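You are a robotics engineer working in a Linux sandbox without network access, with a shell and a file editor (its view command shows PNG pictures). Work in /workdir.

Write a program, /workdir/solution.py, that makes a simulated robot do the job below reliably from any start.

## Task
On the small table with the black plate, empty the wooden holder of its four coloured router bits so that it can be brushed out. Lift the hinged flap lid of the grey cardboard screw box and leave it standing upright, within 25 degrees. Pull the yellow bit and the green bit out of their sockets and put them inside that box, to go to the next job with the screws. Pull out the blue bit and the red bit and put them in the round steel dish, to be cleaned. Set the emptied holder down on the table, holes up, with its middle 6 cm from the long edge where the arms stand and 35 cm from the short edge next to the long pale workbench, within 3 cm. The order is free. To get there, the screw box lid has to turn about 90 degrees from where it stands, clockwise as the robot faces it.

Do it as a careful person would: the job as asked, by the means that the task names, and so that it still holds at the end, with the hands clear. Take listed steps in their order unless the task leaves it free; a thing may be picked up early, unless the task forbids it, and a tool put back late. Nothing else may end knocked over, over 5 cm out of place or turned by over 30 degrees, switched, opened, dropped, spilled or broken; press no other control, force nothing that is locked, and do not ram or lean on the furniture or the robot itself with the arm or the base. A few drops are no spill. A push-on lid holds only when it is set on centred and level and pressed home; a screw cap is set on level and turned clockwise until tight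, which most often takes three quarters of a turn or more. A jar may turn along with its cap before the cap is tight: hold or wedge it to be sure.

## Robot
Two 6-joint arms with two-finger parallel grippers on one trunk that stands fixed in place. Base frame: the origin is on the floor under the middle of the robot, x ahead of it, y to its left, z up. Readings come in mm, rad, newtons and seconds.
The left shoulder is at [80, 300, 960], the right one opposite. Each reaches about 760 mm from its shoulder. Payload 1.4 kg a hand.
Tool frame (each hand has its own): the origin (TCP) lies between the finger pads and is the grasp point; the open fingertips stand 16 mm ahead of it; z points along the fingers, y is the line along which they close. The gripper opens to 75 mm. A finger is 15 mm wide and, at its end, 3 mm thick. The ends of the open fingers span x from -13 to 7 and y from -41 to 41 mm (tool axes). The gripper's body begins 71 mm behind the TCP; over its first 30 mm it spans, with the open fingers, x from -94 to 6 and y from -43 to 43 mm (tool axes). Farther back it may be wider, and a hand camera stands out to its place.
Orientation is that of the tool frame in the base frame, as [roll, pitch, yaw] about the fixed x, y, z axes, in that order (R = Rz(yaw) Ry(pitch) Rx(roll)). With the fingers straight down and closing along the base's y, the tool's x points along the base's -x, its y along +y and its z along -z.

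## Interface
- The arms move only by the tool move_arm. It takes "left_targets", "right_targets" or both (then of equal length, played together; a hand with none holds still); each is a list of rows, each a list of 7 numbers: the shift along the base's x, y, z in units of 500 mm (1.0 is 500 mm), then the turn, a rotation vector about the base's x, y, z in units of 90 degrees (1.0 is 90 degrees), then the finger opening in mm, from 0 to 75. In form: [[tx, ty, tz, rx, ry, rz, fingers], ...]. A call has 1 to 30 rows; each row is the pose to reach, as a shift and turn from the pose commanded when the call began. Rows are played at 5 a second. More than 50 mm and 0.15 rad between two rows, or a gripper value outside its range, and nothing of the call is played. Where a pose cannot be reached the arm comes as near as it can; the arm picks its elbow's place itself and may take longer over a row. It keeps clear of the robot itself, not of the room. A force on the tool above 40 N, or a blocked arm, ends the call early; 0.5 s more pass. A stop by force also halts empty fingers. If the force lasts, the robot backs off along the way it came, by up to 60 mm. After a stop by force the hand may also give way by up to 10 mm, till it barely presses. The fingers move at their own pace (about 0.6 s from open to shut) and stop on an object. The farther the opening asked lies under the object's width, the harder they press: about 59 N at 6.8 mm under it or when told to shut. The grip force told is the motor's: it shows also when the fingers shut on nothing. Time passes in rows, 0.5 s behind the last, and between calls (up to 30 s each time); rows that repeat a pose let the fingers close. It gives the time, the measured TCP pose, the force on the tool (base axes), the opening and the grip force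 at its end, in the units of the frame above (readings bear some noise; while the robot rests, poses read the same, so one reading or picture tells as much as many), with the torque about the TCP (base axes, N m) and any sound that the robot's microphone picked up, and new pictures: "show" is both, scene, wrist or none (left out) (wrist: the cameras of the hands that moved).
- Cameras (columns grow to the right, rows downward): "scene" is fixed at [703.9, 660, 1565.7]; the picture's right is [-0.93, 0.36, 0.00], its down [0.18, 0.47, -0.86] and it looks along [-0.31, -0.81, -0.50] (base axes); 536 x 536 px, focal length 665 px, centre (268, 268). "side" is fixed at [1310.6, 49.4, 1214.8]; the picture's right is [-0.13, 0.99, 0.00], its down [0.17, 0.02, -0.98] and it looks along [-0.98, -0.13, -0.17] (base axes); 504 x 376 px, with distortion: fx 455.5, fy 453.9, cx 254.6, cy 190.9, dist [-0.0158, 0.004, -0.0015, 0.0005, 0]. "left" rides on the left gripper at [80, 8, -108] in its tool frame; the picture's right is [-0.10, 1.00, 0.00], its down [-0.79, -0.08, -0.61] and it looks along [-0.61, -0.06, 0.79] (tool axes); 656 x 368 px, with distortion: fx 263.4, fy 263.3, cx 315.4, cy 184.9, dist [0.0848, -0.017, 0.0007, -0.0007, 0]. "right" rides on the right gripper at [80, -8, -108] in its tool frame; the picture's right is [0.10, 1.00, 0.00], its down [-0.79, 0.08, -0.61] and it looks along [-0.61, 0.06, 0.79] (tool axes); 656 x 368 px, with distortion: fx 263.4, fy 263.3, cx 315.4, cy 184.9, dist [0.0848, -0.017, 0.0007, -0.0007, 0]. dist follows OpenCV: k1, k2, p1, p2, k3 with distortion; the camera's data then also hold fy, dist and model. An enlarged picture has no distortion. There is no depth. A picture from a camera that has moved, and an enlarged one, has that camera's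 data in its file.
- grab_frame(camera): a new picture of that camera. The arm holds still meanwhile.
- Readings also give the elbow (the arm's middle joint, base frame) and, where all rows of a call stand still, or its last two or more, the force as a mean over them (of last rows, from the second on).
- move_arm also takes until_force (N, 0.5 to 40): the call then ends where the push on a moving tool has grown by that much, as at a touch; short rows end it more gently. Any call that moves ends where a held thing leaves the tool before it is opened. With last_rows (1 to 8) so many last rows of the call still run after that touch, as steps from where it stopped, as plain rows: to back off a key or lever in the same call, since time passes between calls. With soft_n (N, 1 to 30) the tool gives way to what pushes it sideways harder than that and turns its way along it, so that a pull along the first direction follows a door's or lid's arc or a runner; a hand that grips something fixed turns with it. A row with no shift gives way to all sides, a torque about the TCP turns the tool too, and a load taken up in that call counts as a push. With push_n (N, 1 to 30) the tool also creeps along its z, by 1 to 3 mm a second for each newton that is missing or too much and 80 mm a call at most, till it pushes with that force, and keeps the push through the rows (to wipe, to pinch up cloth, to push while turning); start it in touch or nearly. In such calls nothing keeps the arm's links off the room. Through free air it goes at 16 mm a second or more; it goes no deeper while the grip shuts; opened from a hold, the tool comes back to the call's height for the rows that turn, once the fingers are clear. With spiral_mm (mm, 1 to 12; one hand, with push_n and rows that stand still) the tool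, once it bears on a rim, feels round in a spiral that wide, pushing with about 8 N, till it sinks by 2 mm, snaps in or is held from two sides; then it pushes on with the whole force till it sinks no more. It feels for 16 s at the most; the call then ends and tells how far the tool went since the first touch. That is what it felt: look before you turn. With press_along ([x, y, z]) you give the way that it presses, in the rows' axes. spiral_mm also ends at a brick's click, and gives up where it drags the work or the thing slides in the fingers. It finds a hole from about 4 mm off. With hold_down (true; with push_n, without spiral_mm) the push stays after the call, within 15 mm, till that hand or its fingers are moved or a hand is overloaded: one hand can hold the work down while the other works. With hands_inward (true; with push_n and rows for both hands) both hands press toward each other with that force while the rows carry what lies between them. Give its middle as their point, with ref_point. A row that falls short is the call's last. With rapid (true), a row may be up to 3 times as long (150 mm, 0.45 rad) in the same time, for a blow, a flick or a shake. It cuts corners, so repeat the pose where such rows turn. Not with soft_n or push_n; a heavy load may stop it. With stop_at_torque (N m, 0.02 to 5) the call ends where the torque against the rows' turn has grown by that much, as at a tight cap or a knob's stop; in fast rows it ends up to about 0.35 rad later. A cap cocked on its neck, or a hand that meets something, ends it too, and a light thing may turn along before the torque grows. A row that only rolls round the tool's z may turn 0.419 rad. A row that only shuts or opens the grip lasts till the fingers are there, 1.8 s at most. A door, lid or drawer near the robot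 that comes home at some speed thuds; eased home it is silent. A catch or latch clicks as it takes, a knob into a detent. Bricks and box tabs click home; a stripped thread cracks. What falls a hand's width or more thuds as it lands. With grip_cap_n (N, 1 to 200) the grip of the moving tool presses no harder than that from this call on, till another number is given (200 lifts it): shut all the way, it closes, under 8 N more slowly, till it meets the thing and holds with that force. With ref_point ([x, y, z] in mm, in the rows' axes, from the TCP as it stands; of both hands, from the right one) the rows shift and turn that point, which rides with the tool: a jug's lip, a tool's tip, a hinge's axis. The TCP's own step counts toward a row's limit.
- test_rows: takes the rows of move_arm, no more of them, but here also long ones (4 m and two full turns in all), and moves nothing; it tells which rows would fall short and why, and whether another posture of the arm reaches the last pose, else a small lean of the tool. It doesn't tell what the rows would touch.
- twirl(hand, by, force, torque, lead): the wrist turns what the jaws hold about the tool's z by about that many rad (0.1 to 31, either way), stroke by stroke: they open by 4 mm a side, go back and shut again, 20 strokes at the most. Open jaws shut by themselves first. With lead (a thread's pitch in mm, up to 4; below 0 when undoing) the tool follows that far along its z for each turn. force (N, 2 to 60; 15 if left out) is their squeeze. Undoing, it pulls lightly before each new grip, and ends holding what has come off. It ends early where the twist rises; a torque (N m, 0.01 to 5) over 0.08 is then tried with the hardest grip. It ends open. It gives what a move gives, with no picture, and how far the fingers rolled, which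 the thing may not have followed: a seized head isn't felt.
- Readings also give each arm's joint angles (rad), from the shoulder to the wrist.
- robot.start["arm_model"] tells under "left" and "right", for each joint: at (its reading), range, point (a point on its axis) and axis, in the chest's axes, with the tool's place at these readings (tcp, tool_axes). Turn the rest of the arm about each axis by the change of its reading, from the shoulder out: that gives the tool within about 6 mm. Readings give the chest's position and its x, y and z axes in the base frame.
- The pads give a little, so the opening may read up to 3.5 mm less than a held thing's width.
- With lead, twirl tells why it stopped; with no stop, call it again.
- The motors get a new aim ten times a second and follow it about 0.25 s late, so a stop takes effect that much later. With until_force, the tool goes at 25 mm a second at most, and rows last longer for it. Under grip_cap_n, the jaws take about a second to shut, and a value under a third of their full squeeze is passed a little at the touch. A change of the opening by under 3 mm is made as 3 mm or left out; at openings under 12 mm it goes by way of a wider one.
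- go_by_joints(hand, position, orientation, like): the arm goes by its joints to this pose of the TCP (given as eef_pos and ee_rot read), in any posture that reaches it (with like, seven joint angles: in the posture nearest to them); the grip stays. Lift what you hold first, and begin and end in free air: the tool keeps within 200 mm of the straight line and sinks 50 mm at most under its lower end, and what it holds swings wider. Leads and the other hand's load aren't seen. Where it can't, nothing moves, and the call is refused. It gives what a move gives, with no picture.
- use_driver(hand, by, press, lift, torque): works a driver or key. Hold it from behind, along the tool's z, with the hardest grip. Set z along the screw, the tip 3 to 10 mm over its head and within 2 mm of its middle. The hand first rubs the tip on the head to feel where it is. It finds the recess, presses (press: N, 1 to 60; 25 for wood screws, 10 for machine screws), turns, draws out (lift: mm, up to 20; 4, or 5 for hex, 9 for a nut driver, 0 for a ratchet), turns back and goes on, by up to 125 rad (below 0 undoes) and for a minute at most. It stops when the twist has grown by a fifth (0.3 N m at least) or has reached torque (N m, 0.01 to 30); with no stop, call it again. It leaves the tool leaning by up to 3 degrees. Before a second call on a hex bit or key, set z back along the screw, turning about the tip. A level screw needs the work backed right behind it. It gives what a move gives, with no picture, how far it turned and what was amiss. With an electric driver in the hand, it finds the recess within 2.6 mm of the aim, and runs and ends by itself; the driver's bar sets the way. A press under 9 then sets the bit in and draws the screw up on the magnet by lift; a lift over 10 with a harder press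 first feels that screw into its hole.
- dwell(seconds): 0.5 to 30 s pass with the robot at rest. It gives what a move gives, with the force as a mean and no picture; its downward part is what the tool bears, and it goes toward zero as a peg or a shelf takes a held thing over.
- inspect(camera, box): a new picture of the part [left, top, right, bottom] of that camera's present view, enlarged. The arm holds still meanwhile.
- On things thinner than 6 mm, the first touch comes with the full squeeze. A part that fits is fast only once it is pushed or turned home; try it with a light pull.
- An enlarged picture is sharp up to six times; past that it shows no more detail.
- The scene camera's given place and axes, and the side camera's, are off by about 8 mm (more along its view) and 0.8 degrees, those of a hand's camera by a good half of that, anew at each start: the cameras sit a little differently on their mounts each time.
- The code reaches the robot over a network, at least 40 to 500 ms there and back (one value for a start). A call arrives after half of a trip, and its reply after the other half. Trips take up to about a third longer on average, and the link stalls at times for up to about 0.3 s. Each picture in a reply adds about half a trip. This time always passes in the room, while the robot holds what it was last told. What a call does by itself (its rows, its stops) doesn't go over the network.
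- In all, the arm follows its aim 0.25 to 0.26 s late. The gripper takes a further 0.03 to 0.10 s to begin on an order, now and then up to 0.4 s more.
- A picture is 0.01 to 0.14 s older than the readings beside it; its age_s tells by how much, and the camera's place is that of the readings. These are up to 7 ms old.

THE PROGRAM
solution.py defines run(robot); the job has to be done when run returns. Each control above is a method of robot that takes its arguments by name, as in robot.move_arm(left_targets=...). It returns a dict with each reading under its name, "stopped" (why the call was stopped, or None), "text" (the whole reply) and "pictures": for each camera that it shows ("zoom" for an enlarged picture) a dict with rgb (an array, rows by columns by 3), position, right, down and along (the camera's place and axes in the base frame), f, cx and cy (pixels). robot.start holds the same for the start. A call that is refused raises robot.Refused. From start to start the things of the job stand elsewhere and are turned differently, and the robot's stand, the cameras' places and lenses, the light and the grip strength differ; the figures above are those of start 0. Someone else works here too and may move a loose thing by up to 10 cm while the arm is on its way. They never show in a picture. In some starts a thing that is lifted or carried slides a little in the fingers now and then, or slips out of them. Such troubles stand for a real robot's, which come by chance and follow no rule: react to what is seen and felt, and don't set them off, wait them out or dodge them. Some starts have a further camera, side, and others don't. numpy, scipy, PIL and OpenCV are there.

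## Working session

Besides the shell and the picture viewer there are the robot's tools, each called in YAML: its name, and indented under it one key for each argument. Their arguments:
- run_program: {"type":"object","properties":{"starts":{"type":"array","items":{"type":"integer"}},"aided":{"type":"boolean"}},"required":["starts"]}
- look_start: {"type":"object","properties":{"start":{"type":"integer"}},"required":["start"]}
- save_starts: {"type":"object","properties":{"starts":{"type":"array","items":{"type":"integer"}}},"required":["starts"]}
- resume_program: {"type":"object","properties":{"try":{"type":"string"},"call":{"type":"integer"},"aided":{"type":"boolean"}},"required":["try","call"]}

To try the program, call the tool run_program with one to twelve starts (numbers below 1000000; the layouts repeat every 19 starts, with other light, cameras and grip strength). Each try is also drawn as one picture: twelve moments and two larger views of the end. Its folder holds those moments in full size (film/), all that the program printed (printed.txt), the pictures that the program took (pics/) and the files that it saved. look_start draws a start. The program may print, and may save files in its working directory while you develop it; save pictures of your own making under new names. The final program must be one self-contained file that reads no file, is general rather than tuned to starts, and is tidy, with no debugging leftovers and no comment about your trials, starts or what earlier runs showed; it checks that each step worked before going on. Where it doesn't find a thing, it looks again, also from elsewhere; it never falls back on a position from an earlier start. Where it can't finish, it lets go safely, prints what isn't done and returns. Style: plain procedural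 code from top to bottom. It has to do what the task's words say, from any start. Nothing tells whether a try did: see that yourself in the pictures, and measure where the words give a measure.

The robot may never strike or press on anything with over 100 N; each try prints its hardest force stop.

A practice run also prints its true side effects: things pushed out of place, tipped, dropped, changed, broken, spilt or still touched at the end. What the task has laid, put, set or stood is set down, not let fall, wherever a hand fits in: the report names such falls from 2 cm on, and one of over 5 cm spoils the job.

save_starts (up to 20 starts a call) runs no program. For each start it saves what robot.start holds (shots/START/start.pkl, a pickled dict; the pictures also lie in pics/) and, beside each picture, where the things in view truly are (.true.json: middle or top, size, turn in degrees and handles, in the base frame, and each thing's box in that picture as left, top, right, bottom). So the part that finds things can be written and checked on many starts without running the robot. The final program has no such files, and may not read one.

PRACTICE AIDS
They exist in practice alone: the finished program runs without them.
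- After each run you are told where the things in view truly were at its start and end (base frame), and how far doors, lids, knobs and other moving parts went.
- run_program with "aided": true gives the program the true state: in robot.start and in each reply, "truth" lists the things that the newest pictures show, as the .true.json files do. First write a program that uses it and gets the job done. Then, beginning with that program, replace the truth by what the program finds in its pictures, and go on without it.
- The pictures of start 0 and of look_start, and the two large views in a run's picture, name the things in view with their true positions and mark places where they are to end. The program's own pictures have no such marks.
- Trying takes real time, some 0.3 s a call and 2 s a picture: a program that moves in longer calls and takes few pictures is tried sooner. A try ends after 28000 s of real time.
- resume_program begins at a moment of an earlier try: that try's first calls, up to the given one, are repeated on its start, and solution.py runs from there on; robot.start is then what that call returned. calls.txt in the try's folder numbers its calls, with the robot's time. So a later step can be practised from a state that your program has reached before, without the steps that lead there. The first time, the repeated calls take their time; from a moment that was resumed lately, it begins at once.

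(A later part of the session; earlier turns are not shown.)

run_program:
  starts: [114,115,116,117,118,119]
  aided: false

```text
start 114: the program ran to its end; ended at 237 s after 127 calls; force stops 0; side effects: none; picture: runs/023_start114/film.png
truly, at the start (base frame, mm): screw box lid middle [599.0, -313.0, 945.0], turned to -0.0 degrees (shut 0.0, open 150.0); cove router bit middle [489.0, -221.0, 914.0], turned -50.0 degrees; screw box middle [598.0, -305.0, 912.0], turned -177.0 degrees; flush trim router bit middle [489.0, -253.0, 922.0], turned -30.0 degrees; dovetail router bit middle [489.0, -189.0, 915.0], turned -70.0 degrees; steel parts dish middle [625.0, -65.0, 901.0], turned 136.0 degrees; straight router bit middle [489.0, -157.0, 918.0], turned -90.0 degrees; router bit holder middle [489.0, -205.0, 895.0], turned -90.0 degrees; router table front edge top [400.0, 0.0, 880.0], turned -90.0 degrees; front right middle plate screw middle [487.0, -47.0, 873.0], slid to -0.0 (shut 0.0, open 8.0); front left middle plate screw middle [488.0, 49.0, 873.0], slid to -0.0 (shut 0.0, open 8.0); thick pine board middle [540.0, -660.0, 897.0], turned -87.0 degrees; cream driver bit middle [707.0, 133.0, 909.0], turned to -0.0 degrees (shut 0.0, open 360.0)
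truly, at the end (base frame, mm): screw box lid middle [602.0, -367.0, 993.0], turned to 94.0 degrees (shut 0.0, open 150.0); cove router bit middle [609.0, -307.0, 911.0], turned -45.0 degrees; screw box middle [598.0, -305.0, 912.0], turned -177.0 degrees; flush trim router bit middle [615.0, -303.0, 900.0], turned 12.0 degrees; dovetail router bit middle [649.0, -69.0, 892.0], turned 40.0 degrees; steel parts dish middle [626.0, -64.0, 901.0], turned 136.0 degrees; straight router bit middle [652.0, -43.0, 892.0], turned 40.0 degrees; router bit holder middle [419.0, 2.0, 895.0], turned -70.0 degrees; router table front edge top [400.0, 0.0, 880.0], turned -90.0 degrees; front left middle plate screw middle [488.0, 49.0, 873.0], slid to -0.0 (shut 0.0, open 8.0)
truly, parts that move: screw box lid turns from 0 (shut) to 150 (open) degrees: -0 at the start, -0 to 94 on the way, 94 at the end; front right middle plate screw slides from 0 (shut) to 8 (open) mm: -0 at the start, -0 to -0 on the way, -0 at the end; front left middle plate screw slides from 0 (shut) to 8 (open) mm: -0 at the start, -0 to -0 on the way, -0 at the end; cream driver bit turns from 0 (shut) to 360 (open) degrees: -0 at the start, -0 to -0 on the way, -0 at the end; right side plate screw slides from 0 (shut) to 8 (open) mm: -0 at the start, -0 to -0 on the way, -0 at the end; back right corner plate screw slides from 0 (shut) to 8 (open) mm: -0 at the start, -0 to -0 on the way, -0 at the end; back left middle plate screw slides from 0 (shut) to 8 (open) mm: -0 at the start, -0 to -0 on the way, -0 at the end; cream driver trigger slides from 0 (shut) to 8 (open) mm: -0 at the start, -0 to -0 on the way, -0 at the end
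all done

start 115: the program ran to its end; ended at 266 s after 129 calls; force stops 0; side effects: none; picture: runs/023_start115/film.png
truly, at the start (base frame, mm): screw box lid middle [737.0, -249.0, 945.0], turned to -0.0 degrees (shut 0.0, open 150.0); cove router bit middle [489.0, -221.0, 914.0], turned -50.0 degrees; screw box middle [736.0, -241.0, 912.0], turned -171.0 degrees; flush trim router bit middle [489.0, -253.0, 922.0], turned -30.0 degrees; dovetail router bit middle [489.0, -189.0, 915.0], turned -70.0 degrees; steel parts dish middle [565.0, 20.0, 901.0], turned -40.0 degrees; straight router bit middle [489.0, -157.0, 918.0], turned -90.0 degrees; router bit holder middle [489.0, -205.0, 895.0], turned -90.0 degrees; router table front edge top [400.0, 0.0, 880.0], turned -90.0 degrees; front left middle plate screw middle [488.0, 49.0, 873.0], slid to -0.0 (shut 0.0, open 8.0); front right middle plate screw middle [487.0, -47.0, 873.0], slid to -0.0 (shut 0.0, open 8.0); thick pine board middle [540.0, -660.0, 897.0], turned -87.0 degrees; cream driver bit middle [707.0, 133.0, 909.0], turned to -0.0 degrees (shut 0.0, open 360.0)
truly, at the end (base frame, mm): screw box lid middle [745.0, -300.0, 993.0], turned to 91.0 degrees (shut 0.0, open 150.0); cove router bit middle [742.0, -205.0, 911.0], turned 13.0 degrees; screw box middle [736.0, -241.0, 912.0], turned -172.0 degrees; flush trim router bit middle [730.0, -217.0, 902.0], turned -108.0 degrees; dovetail router bit middle [575.0, 36.0, 892.0], turned 3.0 degrees; steel parts dish middle [565.0, 20.0, 901.0], turned -40.0 degrees; straight router bit middle [598.0, 23.0, 892.0], turned 5.0 degrees; router bit holder middle [419.0, 0.0, 895.0], turned -74.0 degrees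; router table front edge top [400.0, 0.0, 880.0], turned -90.0 degrees; front left middle plate screw middle [488.0, 49.0, 873.0], slid to -0.0 (shut 0.0, open 8.0)
truly, parts that move: screw box lid turns from 0 (shut) to 150 (open) degrees: -0 at the start, -0 to 91 on the way, 91 at the end; front left middle plate screw slides from 0 (shut) to 8 (open) mm: -0 at the start, -0 to -0 on the way, -0 at the end; front right middle plate screw slides from 0 (shut) to 8 (open) mm: -0 at the start, -0 to -0 on the way, -0 at the end; cream driver bit turns from 0 (shut) to 360 (open) degrees: -0 at the start, -0 to -0 on the way, -0 at the end; left side plate screw slides from 0 (shut) to 8 (open) mm: -0 at the start, -0 to -0 on the way, -0 at the end; right side plate screw slides from 0 (shut) to 8 (open) mm: -0 at the start, -0 to -0 on the way, -0 at the end; back right corner plate screw slides from 0 (shut) to 8 (open) mm: -0 at the start, -0 to -0 on the way, -0 at the end; back left middle plate screw slides from 0 (shut) to 8 (open) mm: -0 at the start, -0 to -0 on the way, -0 at the end
all done

start 116: the program ran to its end; ended at 218 s after 126 calls; force stops 0; side effects: none; picture: runs/023_start116/film.png
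truly, at the start (base frame, mm): screw box lid middle [647.0, -206.0, 945.0], turned to -0.0 degrees (shut 0.0, open 150.0); cove router bit middle [489.0, -121.0, 914.0], turned -50.0 degrees; screw box middle [640.0, -202.0, 912.0], turned -120.0 degrees; flush trim router bit middle [489.0, -153.0, 922.0], turned -30.0 degrees; dovetail router bit middle [489.0, -89.0, 915.0], turned -70.0 degrees; steel parts dish middle [628.0, 36.0, 901.0], turned 2.0 degrees; straight router bit middle [489.0, -57.0, 918.0], turned -90.0 degrees; router bit holder middle [489.0, -105.0, 895.0], turned -90.0 degrees; router table front edge top [400.0, 100.0, 880.0], turned -90.0 degrees; thick pine board middle [540.0, -560.0, 897.0], turned -87.0 degrees; front right middle plate screw middle [487.0, 53.0, 873.0], slid to -0.0 (shut 0.0, open 8.0); pencil middle [635.0, -600.0, 884.0], turned -86.0 degrees; cream driver bit middle [707.0, 233.0, 909.0], turned to -0.0 degrees (shut 0.0, open 360.0); grey rag middle [767.0, -517.0, 908.0], its own corners [[732.0, -454.0, 885.0], [831.0, -526.0, 887.0], [672.0, -630.0, 915.0], [804.0, -493.0, 944.0]], 20% lying open
truly, at the end (base frame, mm): screw box lid middle [692.0, -232.0, 993.0], turned to 91.8 degrees (shut 0.0, open 150.0); cove router bit middle [646.0, -209.0, 913.0], turned 32.0 degrees; screw box middle [640.0, -202.0, 912.0], turned -120.0 degrees; flush trim router bit middle [646.0, -194.0, 900.0], turned 30.0 degrees; dovetail router bit middle [630.0, 42.0, 892.0], turned -178.0 degrees; steel parts dish middle [628.0, 36.0, 901.0], turned 2.0 degrees; straight router bit middle [660.0, 43.0, 892.0], turned -155.0 degrees; router bit holder middle [419.0, 99.0, 895.0], turned -70.0 degrees; router table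 front edge top [400.0, 100.0, 880.0], turned -90.0 degrees; front right corner plate screw middle [487.0, -43.0, 873.0], slid to -0.0 (shut 0.0, open 8.0); thick pine board middle [540.0, -560.0, 897.0], turned -87.0 degrees; front right middle plate screw middle [487.0, 53.0, 873.0], slid to -0.0 (shut 0.0, open 8.0); right side plate screw middle [600.0, -43.0, 873.0], slid to -0.0 (shut 0.0, open 8.0); pencil middle [635.0, -600.0, 884.0], turned -86.0 degrees
truly, parts that move: screw box lid turns from 0 (shut) to 150 (open) degrees: -0 at the start, -0 to 91.8 on the way, 91.8 at the end; front right middle plate screw slides from 0 (shut) to 8 (open) mm: -0 at the start, -0 to -0 on the way, -0 at the end; cream driver bit turns from 0 (shut) to 360 (open) degrees: -0 at the start, -0 to -0 on the way, -0 at the end; front left corner plate screw slides from 0 (shut) to 8 (open) mm: -0 at the start, -0 to -0 on the way, -0 at the end; front left middle plate screw slides from 0 (shut) to 8 (open) mm: -0 at the start, -0 to -0 on the way, -0 at the end; left side plate screw slides from 0 (shut) to 8 (open) mm: -0 at the start, -0 to -0 on the way, -0 at the end; right side plate screw slides from 0 (shut) to 8 (open) mm: -0 at the start, -0 to -0 on the way, -0 at the end; back right corner plate screw slides from 0 (shut) to 8 (open) mm: -0 at the start, -0 to -0 on the way, -0 at the end
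all done

start 117: the program ran to its end; ended at 247 s after 139 calls; force stops 0; side effects: none; picture: runs/023_start117/film.png
truly, at the start (base frame, mm): screw box lid middle [620.0, -191.0, 945.0], turned to -0.0 degrees (shut 0.0, open 150.0); cove router bit middle [489.0, -121.0, 914.0], turned -50.0 degrees; screw box middle [628.0, -195.0, 912.0], turned 64.0 degrees; flush trim router bit middle [489.0, -153.0, 922.0], turned -30.0 degrees; dovetail router bit middle [489.0, -89.0, 915.0], turned -70.0 degrees; steel parts dish middle [564.0, 124.0, 901.0], turned -42.0 degrees; straight router bit middle [489.0, -57.0, 918.0], turned -90.0 degrees; router bit holder middle [489.0, -105.0, 895.0], turned -90.0 degrees; router table front edge top [400.0, 100.0, 880.0], turned -90.0 degrees; thick pine board middle [540.0, -560.0, 897.0], turned -87.0 degrees; front right middle plate screw middle [487.0, 53.0, 873.0], slid to -0.0 (shut 0.0, open 8.0); cream driver bit middle [707.0, 233.0, 909.0], turned to -0.0 degrees (shut 0.0, open 360.0); grey rag middle [767.0, -517.0, 908.0], its own corners [[732.0, -454.0, 885.0], [831.0, -526.0, 887.0], [672.0, -630.0, 915.0], [804.0, -493.0, 944.0]], 20% lying open
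truly, at the end (base frame, mm): screw box lid middle [573.0, -168.0, 993.0], turned to 93.5 degrees (shut 0.0, open 150.0); cove router bit middle [636.0, -196.0, 911.0], turned -73.0 degrees; screw box middle [628.0, -195.0, 912.0], turned 64.0 degrees; flush trim router bit middle [648.0, -192.0, 901.0], turned -123.0 degrees; dovetail router bit middle [565.0, 134.0, 892.0], turned 80.0 degrees; steel parts dish middle [564.0, 124.0, 901.0], turned -42.0 degrees; straight router bit middle [575.0, 154.0, 892.0], turned 75.0 degrees; router bit holder middle [417.0, 101.0, 895.0], turned -69.0 degrees; router table front edge top [400.0, 100.0, 880.0], turned -90.0 degrees; front right corner plate screw middle [487.0, -43.0, 873.0], slid to -0.0 (shut 0.0, open 8.0); thick pine board middle [540.0, -560.0, 897.0], turned -87.0 degrees; front right middle plate screw middle [487.0, 53.0, 873.0], slid to -0.0 (shut 0.0, open 8.0)
truly, parts that move: screw box lid turns from 0 (shut) to 150 (open) degrees: -0 at the start, -0 to 93.5 on the way, 93.5 at the end; front right middle plate screw slides from 0 (shut) to 8 (open) mm: -0 at the start, -0 to -0 on the way, -0 at the end; cream driver bit turns from 0 (shut) to 360 (open) degrees: -0 at the start, -0 to -0 on the way, -0 at the end; front left corner plate screw slides from 0 (shut) to 8 (open) mm: -0 at the start, -0 to -0 on the way, -0 at the end; front left middle plate screw slides from 0 (shut) to 8 (open) mm: -0 at the start, -0 to -0 on the way, -0 at the end; left side plate screw slides from 0 (shut) to 8 (open) mm: -0 at the start, -0 to -0 on the way, -0 at the end; back left corner plate screw slides from 0 (shut) to 8 (open) mm: 3 at the start, 3 to 3 on the way, 3 at the end; right side plate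 screw slides from 0 (shut) to 8 (open) mm: -0 at the start, -0 to -0 on the way, -0 at the end
all done

start 118: the program ran to its end; ended at 224 s after 128 calls; force stops 0; side effects: none; picture: runs/023_start118/film.png
truly, at the start (base frame, mm): screw box lid middle [688.0, -133.0, 945.0], turned to -0.0 degrees (shut 0.0, open 150.0); cove router bit middle [489.0, -121.0, 914.0], turned -50.0 degrees; screw box middle [680.0, -136.0, 912.0], turned -71.0 degrees; flush trim router bit middle [489.0, -153.0, 922.0], turned -30.0 degrees; dovetail router bit middle [489.0, -89.0, 915.0], turned -70.0 degrees; steel parts dish middle [650.0, 3.0, 901.0], turned 88.0 degrees; straight router bit middle [489.0, -57.0, 918.0], turned -90.0 degrees; router bit holder middle [489.0, -105.0, 895.0], turned -90.0 degrees; router table front edge top [400.0, 100.0, 880.0], turned -90.0 degrees; thick pine board middle [540.0, -560.0, 897.0], turned -87.0 degrees; cream driver bit middle [707.0, 233.0, 909.0], turned to -0.0 degrees (shut 0.0, open 360.0); grey rag middle [767.0, -517.0, 908.0], its own corners [[732.0, -454.0, 885.0], [831.0, -526.0, 887.0], [672.0, -630.0, 915.0], [804.0, -493.0, 944.0]], 20% lying open
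truly, at the end (base frame, mm): screw box lid middle [736.0, -116.0, 993.0], turned to 91.1 degrees (shut 0.0, open 150.0); cove router bit middle [685.0, -121.0, 906.0], turned 171.0 degrees; screw box middle [680.0, -136.0, 912.0], turned -71.0 degrees; flush trim router bit middle [674.0, -160.0, 901.0], turned 125.0 degrees; dovetail router bit middle [655.0, 10.0, 892.0], turned -85.0 degrees; steel parts dish middle [655.0, 3.0, 901.0], turned 87.0 degrees; straight router bit middle [690.0, -1.0, 891.0], turned -7.0 degrees; router bit holder middle [417.0, 99.0, 895.0], turned -110.0 degrees; router table front edge top [400.0, 100.0, 880.0], turned -90.0 degrees; front right corner plate screw middle [487.0, -43.0, 873.0], slid to -0.0 (shut 0.0, open 8.0); thick pine board middle [540.0, -560.0, 897.0], turned -87.0 degrees; front right middle plate screw middle [487.0, 53.0, 873.0], slid to -0.0 (shut 0.0, open 8.0); right side plate screw middle [600.0, -43.0, 873.0], slid to -0.0 (shut 0.0, open 8.0)
truly, parts that move: screw box lid turns from 0 (shut) to 150 (open) degrees: -0 at the start, -0 to 91.1 on the way, 91.1 at the end; cream driver bit turns from 0 (shut) to 360 (open) degrees: -0 at the start, -0 to -0 on the way, -0 at the end; right side plate screw slides from 0 (shut) to 8 (open) mm: -0 at the start, -0 to -0 on the way, -0 at the end; back left middle plate screw slides from 0 (shut) to 8 (open) mm: -0 at the start, -0 to -0 on the way, -0 at the end; front right middle plate screw slides from 0 (shut) to 8 (open) mm: -0 at the start, -0 to -0 on the way, -0 at the end; cream driver trigger slides from 0 (shut) to 8 (open) mm: -0 at the start, -0 to -0 on the way, -0 at the end; back right corner plate screw slides from 0 (shut) to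 8 (open) mm: -0 at the start, -0 to -0 on the way, -0 at the end; back left corner plate screw slides from 0 (shut) to 8 (open) mm: 3 at the start, 3 to 3 on the way, 3 at the end
all done

start 119: the program ran to its end; ended at 260 s after 157 calls; force stops 0; side effects: none; picture: runs/023_start119/film.png
truly, at the start (base frame, mm): screw box lid middle [636.0, -183.0, 945.0], turned to -0.0 degrees (shut 0.0, open 150.0); cove router bit middle [489.0, -121.0, 914.0], turned -50.0 degrees; screw box middle [628.0, -185.0, 912.0], turned -76.0 degrees; flush trim router bit middle [489.0, -153.0, 922.0], turned -30.0 degrees; dovetail router bit middle [489.0, -89.0, 915.0], turned -70.0 degrees; steel parts dish middle [626.0, 74.0, 901.0], turned 28.0 degrees; straight router bit middle [489.0, -57.0, 918.0], turned -90.0 degrees; router bit holder middle [489.0, -105.0, 895.0], turned -90.0 degrees; router table front edge top [400.0, 100.0, 880.0], turned -90.0 degrees; front left corner plate screw middle [488.0, 245.0, 873.0], slid to -0.0 (shut 0.0, open 8.0); thick pine board middle [540.0, -560.0, 897.0], turned -87.0 degrees; cream driver bit middle [707.0, 233.0, 909.0], turned to -0.0 degrees (shut 0.0, open 360.0); grey rag middle [767.0, -517.0, 908.0], its own corners [[732.0, -454.0, 885.0], [831.0, -526.0, 887.0], [672.0, -630.0, 915.0], [804.0, -493.0, 944.0]], 20% lying open
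truly, at the end (base frame, mm): screw box lid middle [686.0, -171.0, 993.0], turned to 91.3 degrees (shut 0.0, open 150.0); cove router bit middle [634.0, -189.0, 911.0], turned 63.0 degrees; screw box middle [628.0, -185.0, 912.0], turned -76.0 degrees; flush trim router bit middle [622.0, -174.0, 900.0], turned 78.0 degrees; dovetail router bit middle [657.0, 132.0, 892.0], turned -176.0 degrees; steel parts dish middle [641.0, 138.0, 901.0], turned 32.0 degrees; straight router bit middle [673.0, 134.0, 892.0], turned -159.0 degrees; router bit holder middle [421.0, 99.0, 895.0], turned -110.0 degrees; router table front edge top [400.0, 100.0, 880.0], turned -90.0 degrees; front left corner plate screw middle [488.0, 245.0, 873.0], slid to -0.0 (shut 0.0, open 8.0); front left middle plate screw middle [488.0, 149.0, 873.0], slid to -0.0 (shut 0.0, open 8.0); front right corner plate screw middle [487.0, -43.0, 873.0], slid to -0.0 (shut 0.0, open 8.0); thick pine board middle [540.0, -560.0, 897.0], turned -87.0 degrees; front right middle plate screw middle [487.0, 53.0, 873.0], slid to -0.0 (shut 0.0, open 8.0); left side plate screw middle [599.0, 245.0, 873.0], slid to -0.0 (shut 0.0, open 8.0)
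truly, parts that move: screw box lid turns from 0 (shut) to 150 (open) degrees: -0 at the start, -0 to 91.3 on the way, 91.3 at the end; front left corner plate screw slides from 0 (shut) to 8 (open) mm: -0 at the start, -0 to -0 on the way, -0 at the end; cream driver bit turns from 0 (shut) to 360 (open) degrees: -0 at the start, -0 to -0 on the way, -0 at the end; front left middle plate screw slides from 0 (shut) to 8 (open) mm: -0 at the start, -0 to -0 on the way, -0 at the end; front right middle plate screw slides from 0 (shut) to 8 (open) mm: -0 at the start, -0 to -0 on the way, -0 at the end; right side plate screw slides from 0 (shut) to 8 (open) mm: -0 at the start, -0 to -0 on the way, -0 at the end; back left corner plate screw slides from 0 (shut) to 8 (open) mm: 3 at the start, 3 to 3 on the way, 3 at the end; cream driver trigger slides from 0 (shut) to 8 (open) mm: -0 at the start, -0 to -0 on the way, -0 at the end
all done
```

View /workdir/runs/023_start119/film.png

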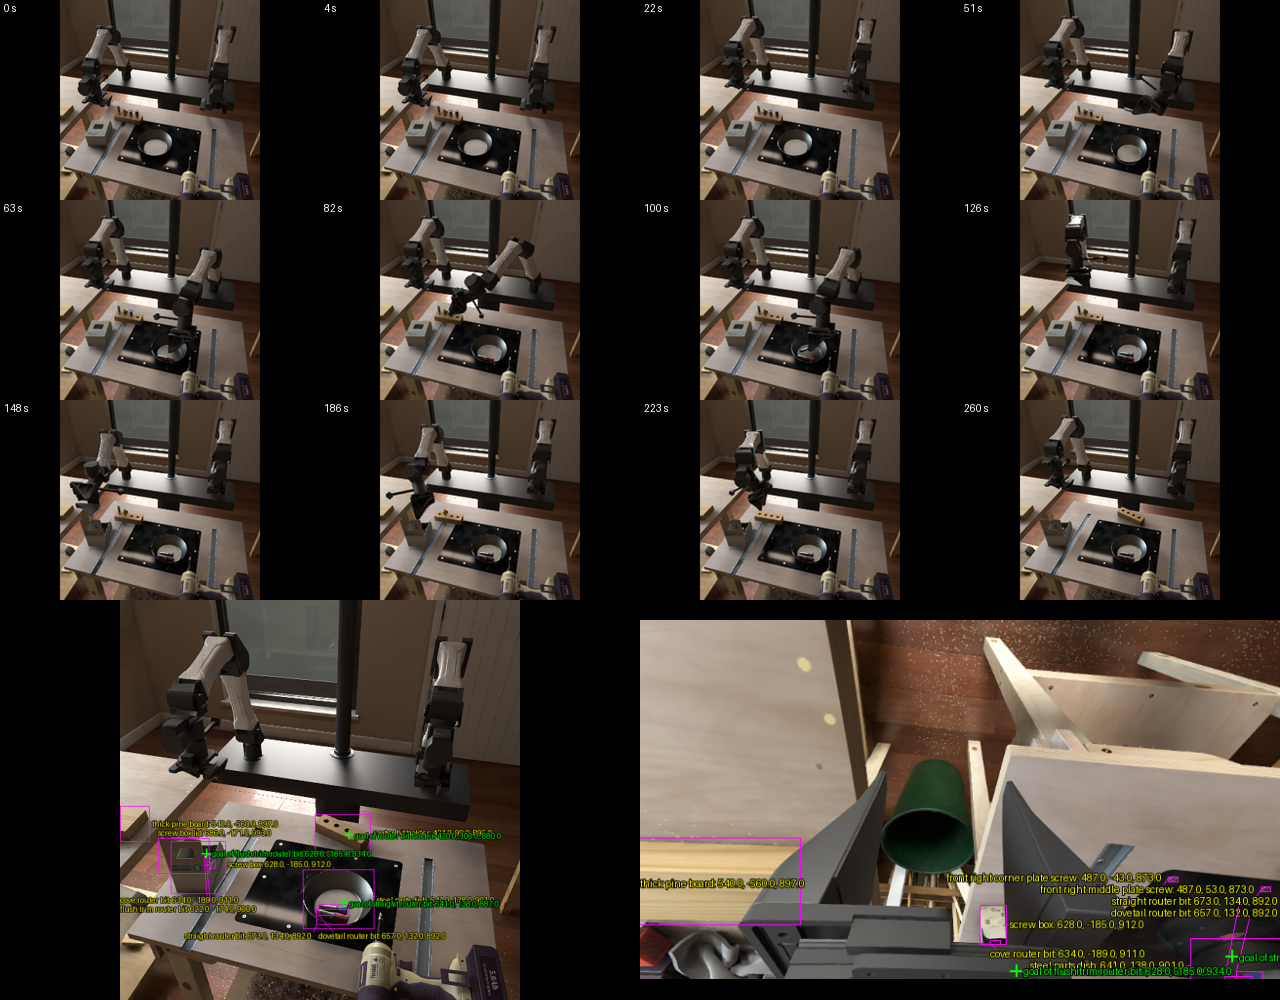

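```bash
cd /workdir && md5sum solution.py final_v1.py runs/023_start119/solution.py runs/021_start101/solution.py; grep -c -E 'open\(|pickle|truth' solution.py; cat runs/023_start*/printed.txt | sort | uniq -c
```

```text
28be472db6075f3e917306b49e3b58bb  solution.py
28be472db6075f3e917306b49e3b58bb  final_v1.py
28be472db6075f3e917306b49e3b58bb  runs/023_start119/solution.py
28be472db6075f3e917306b49e3b58bb  runs/021_start101/solution.py
0
      6 all done
```

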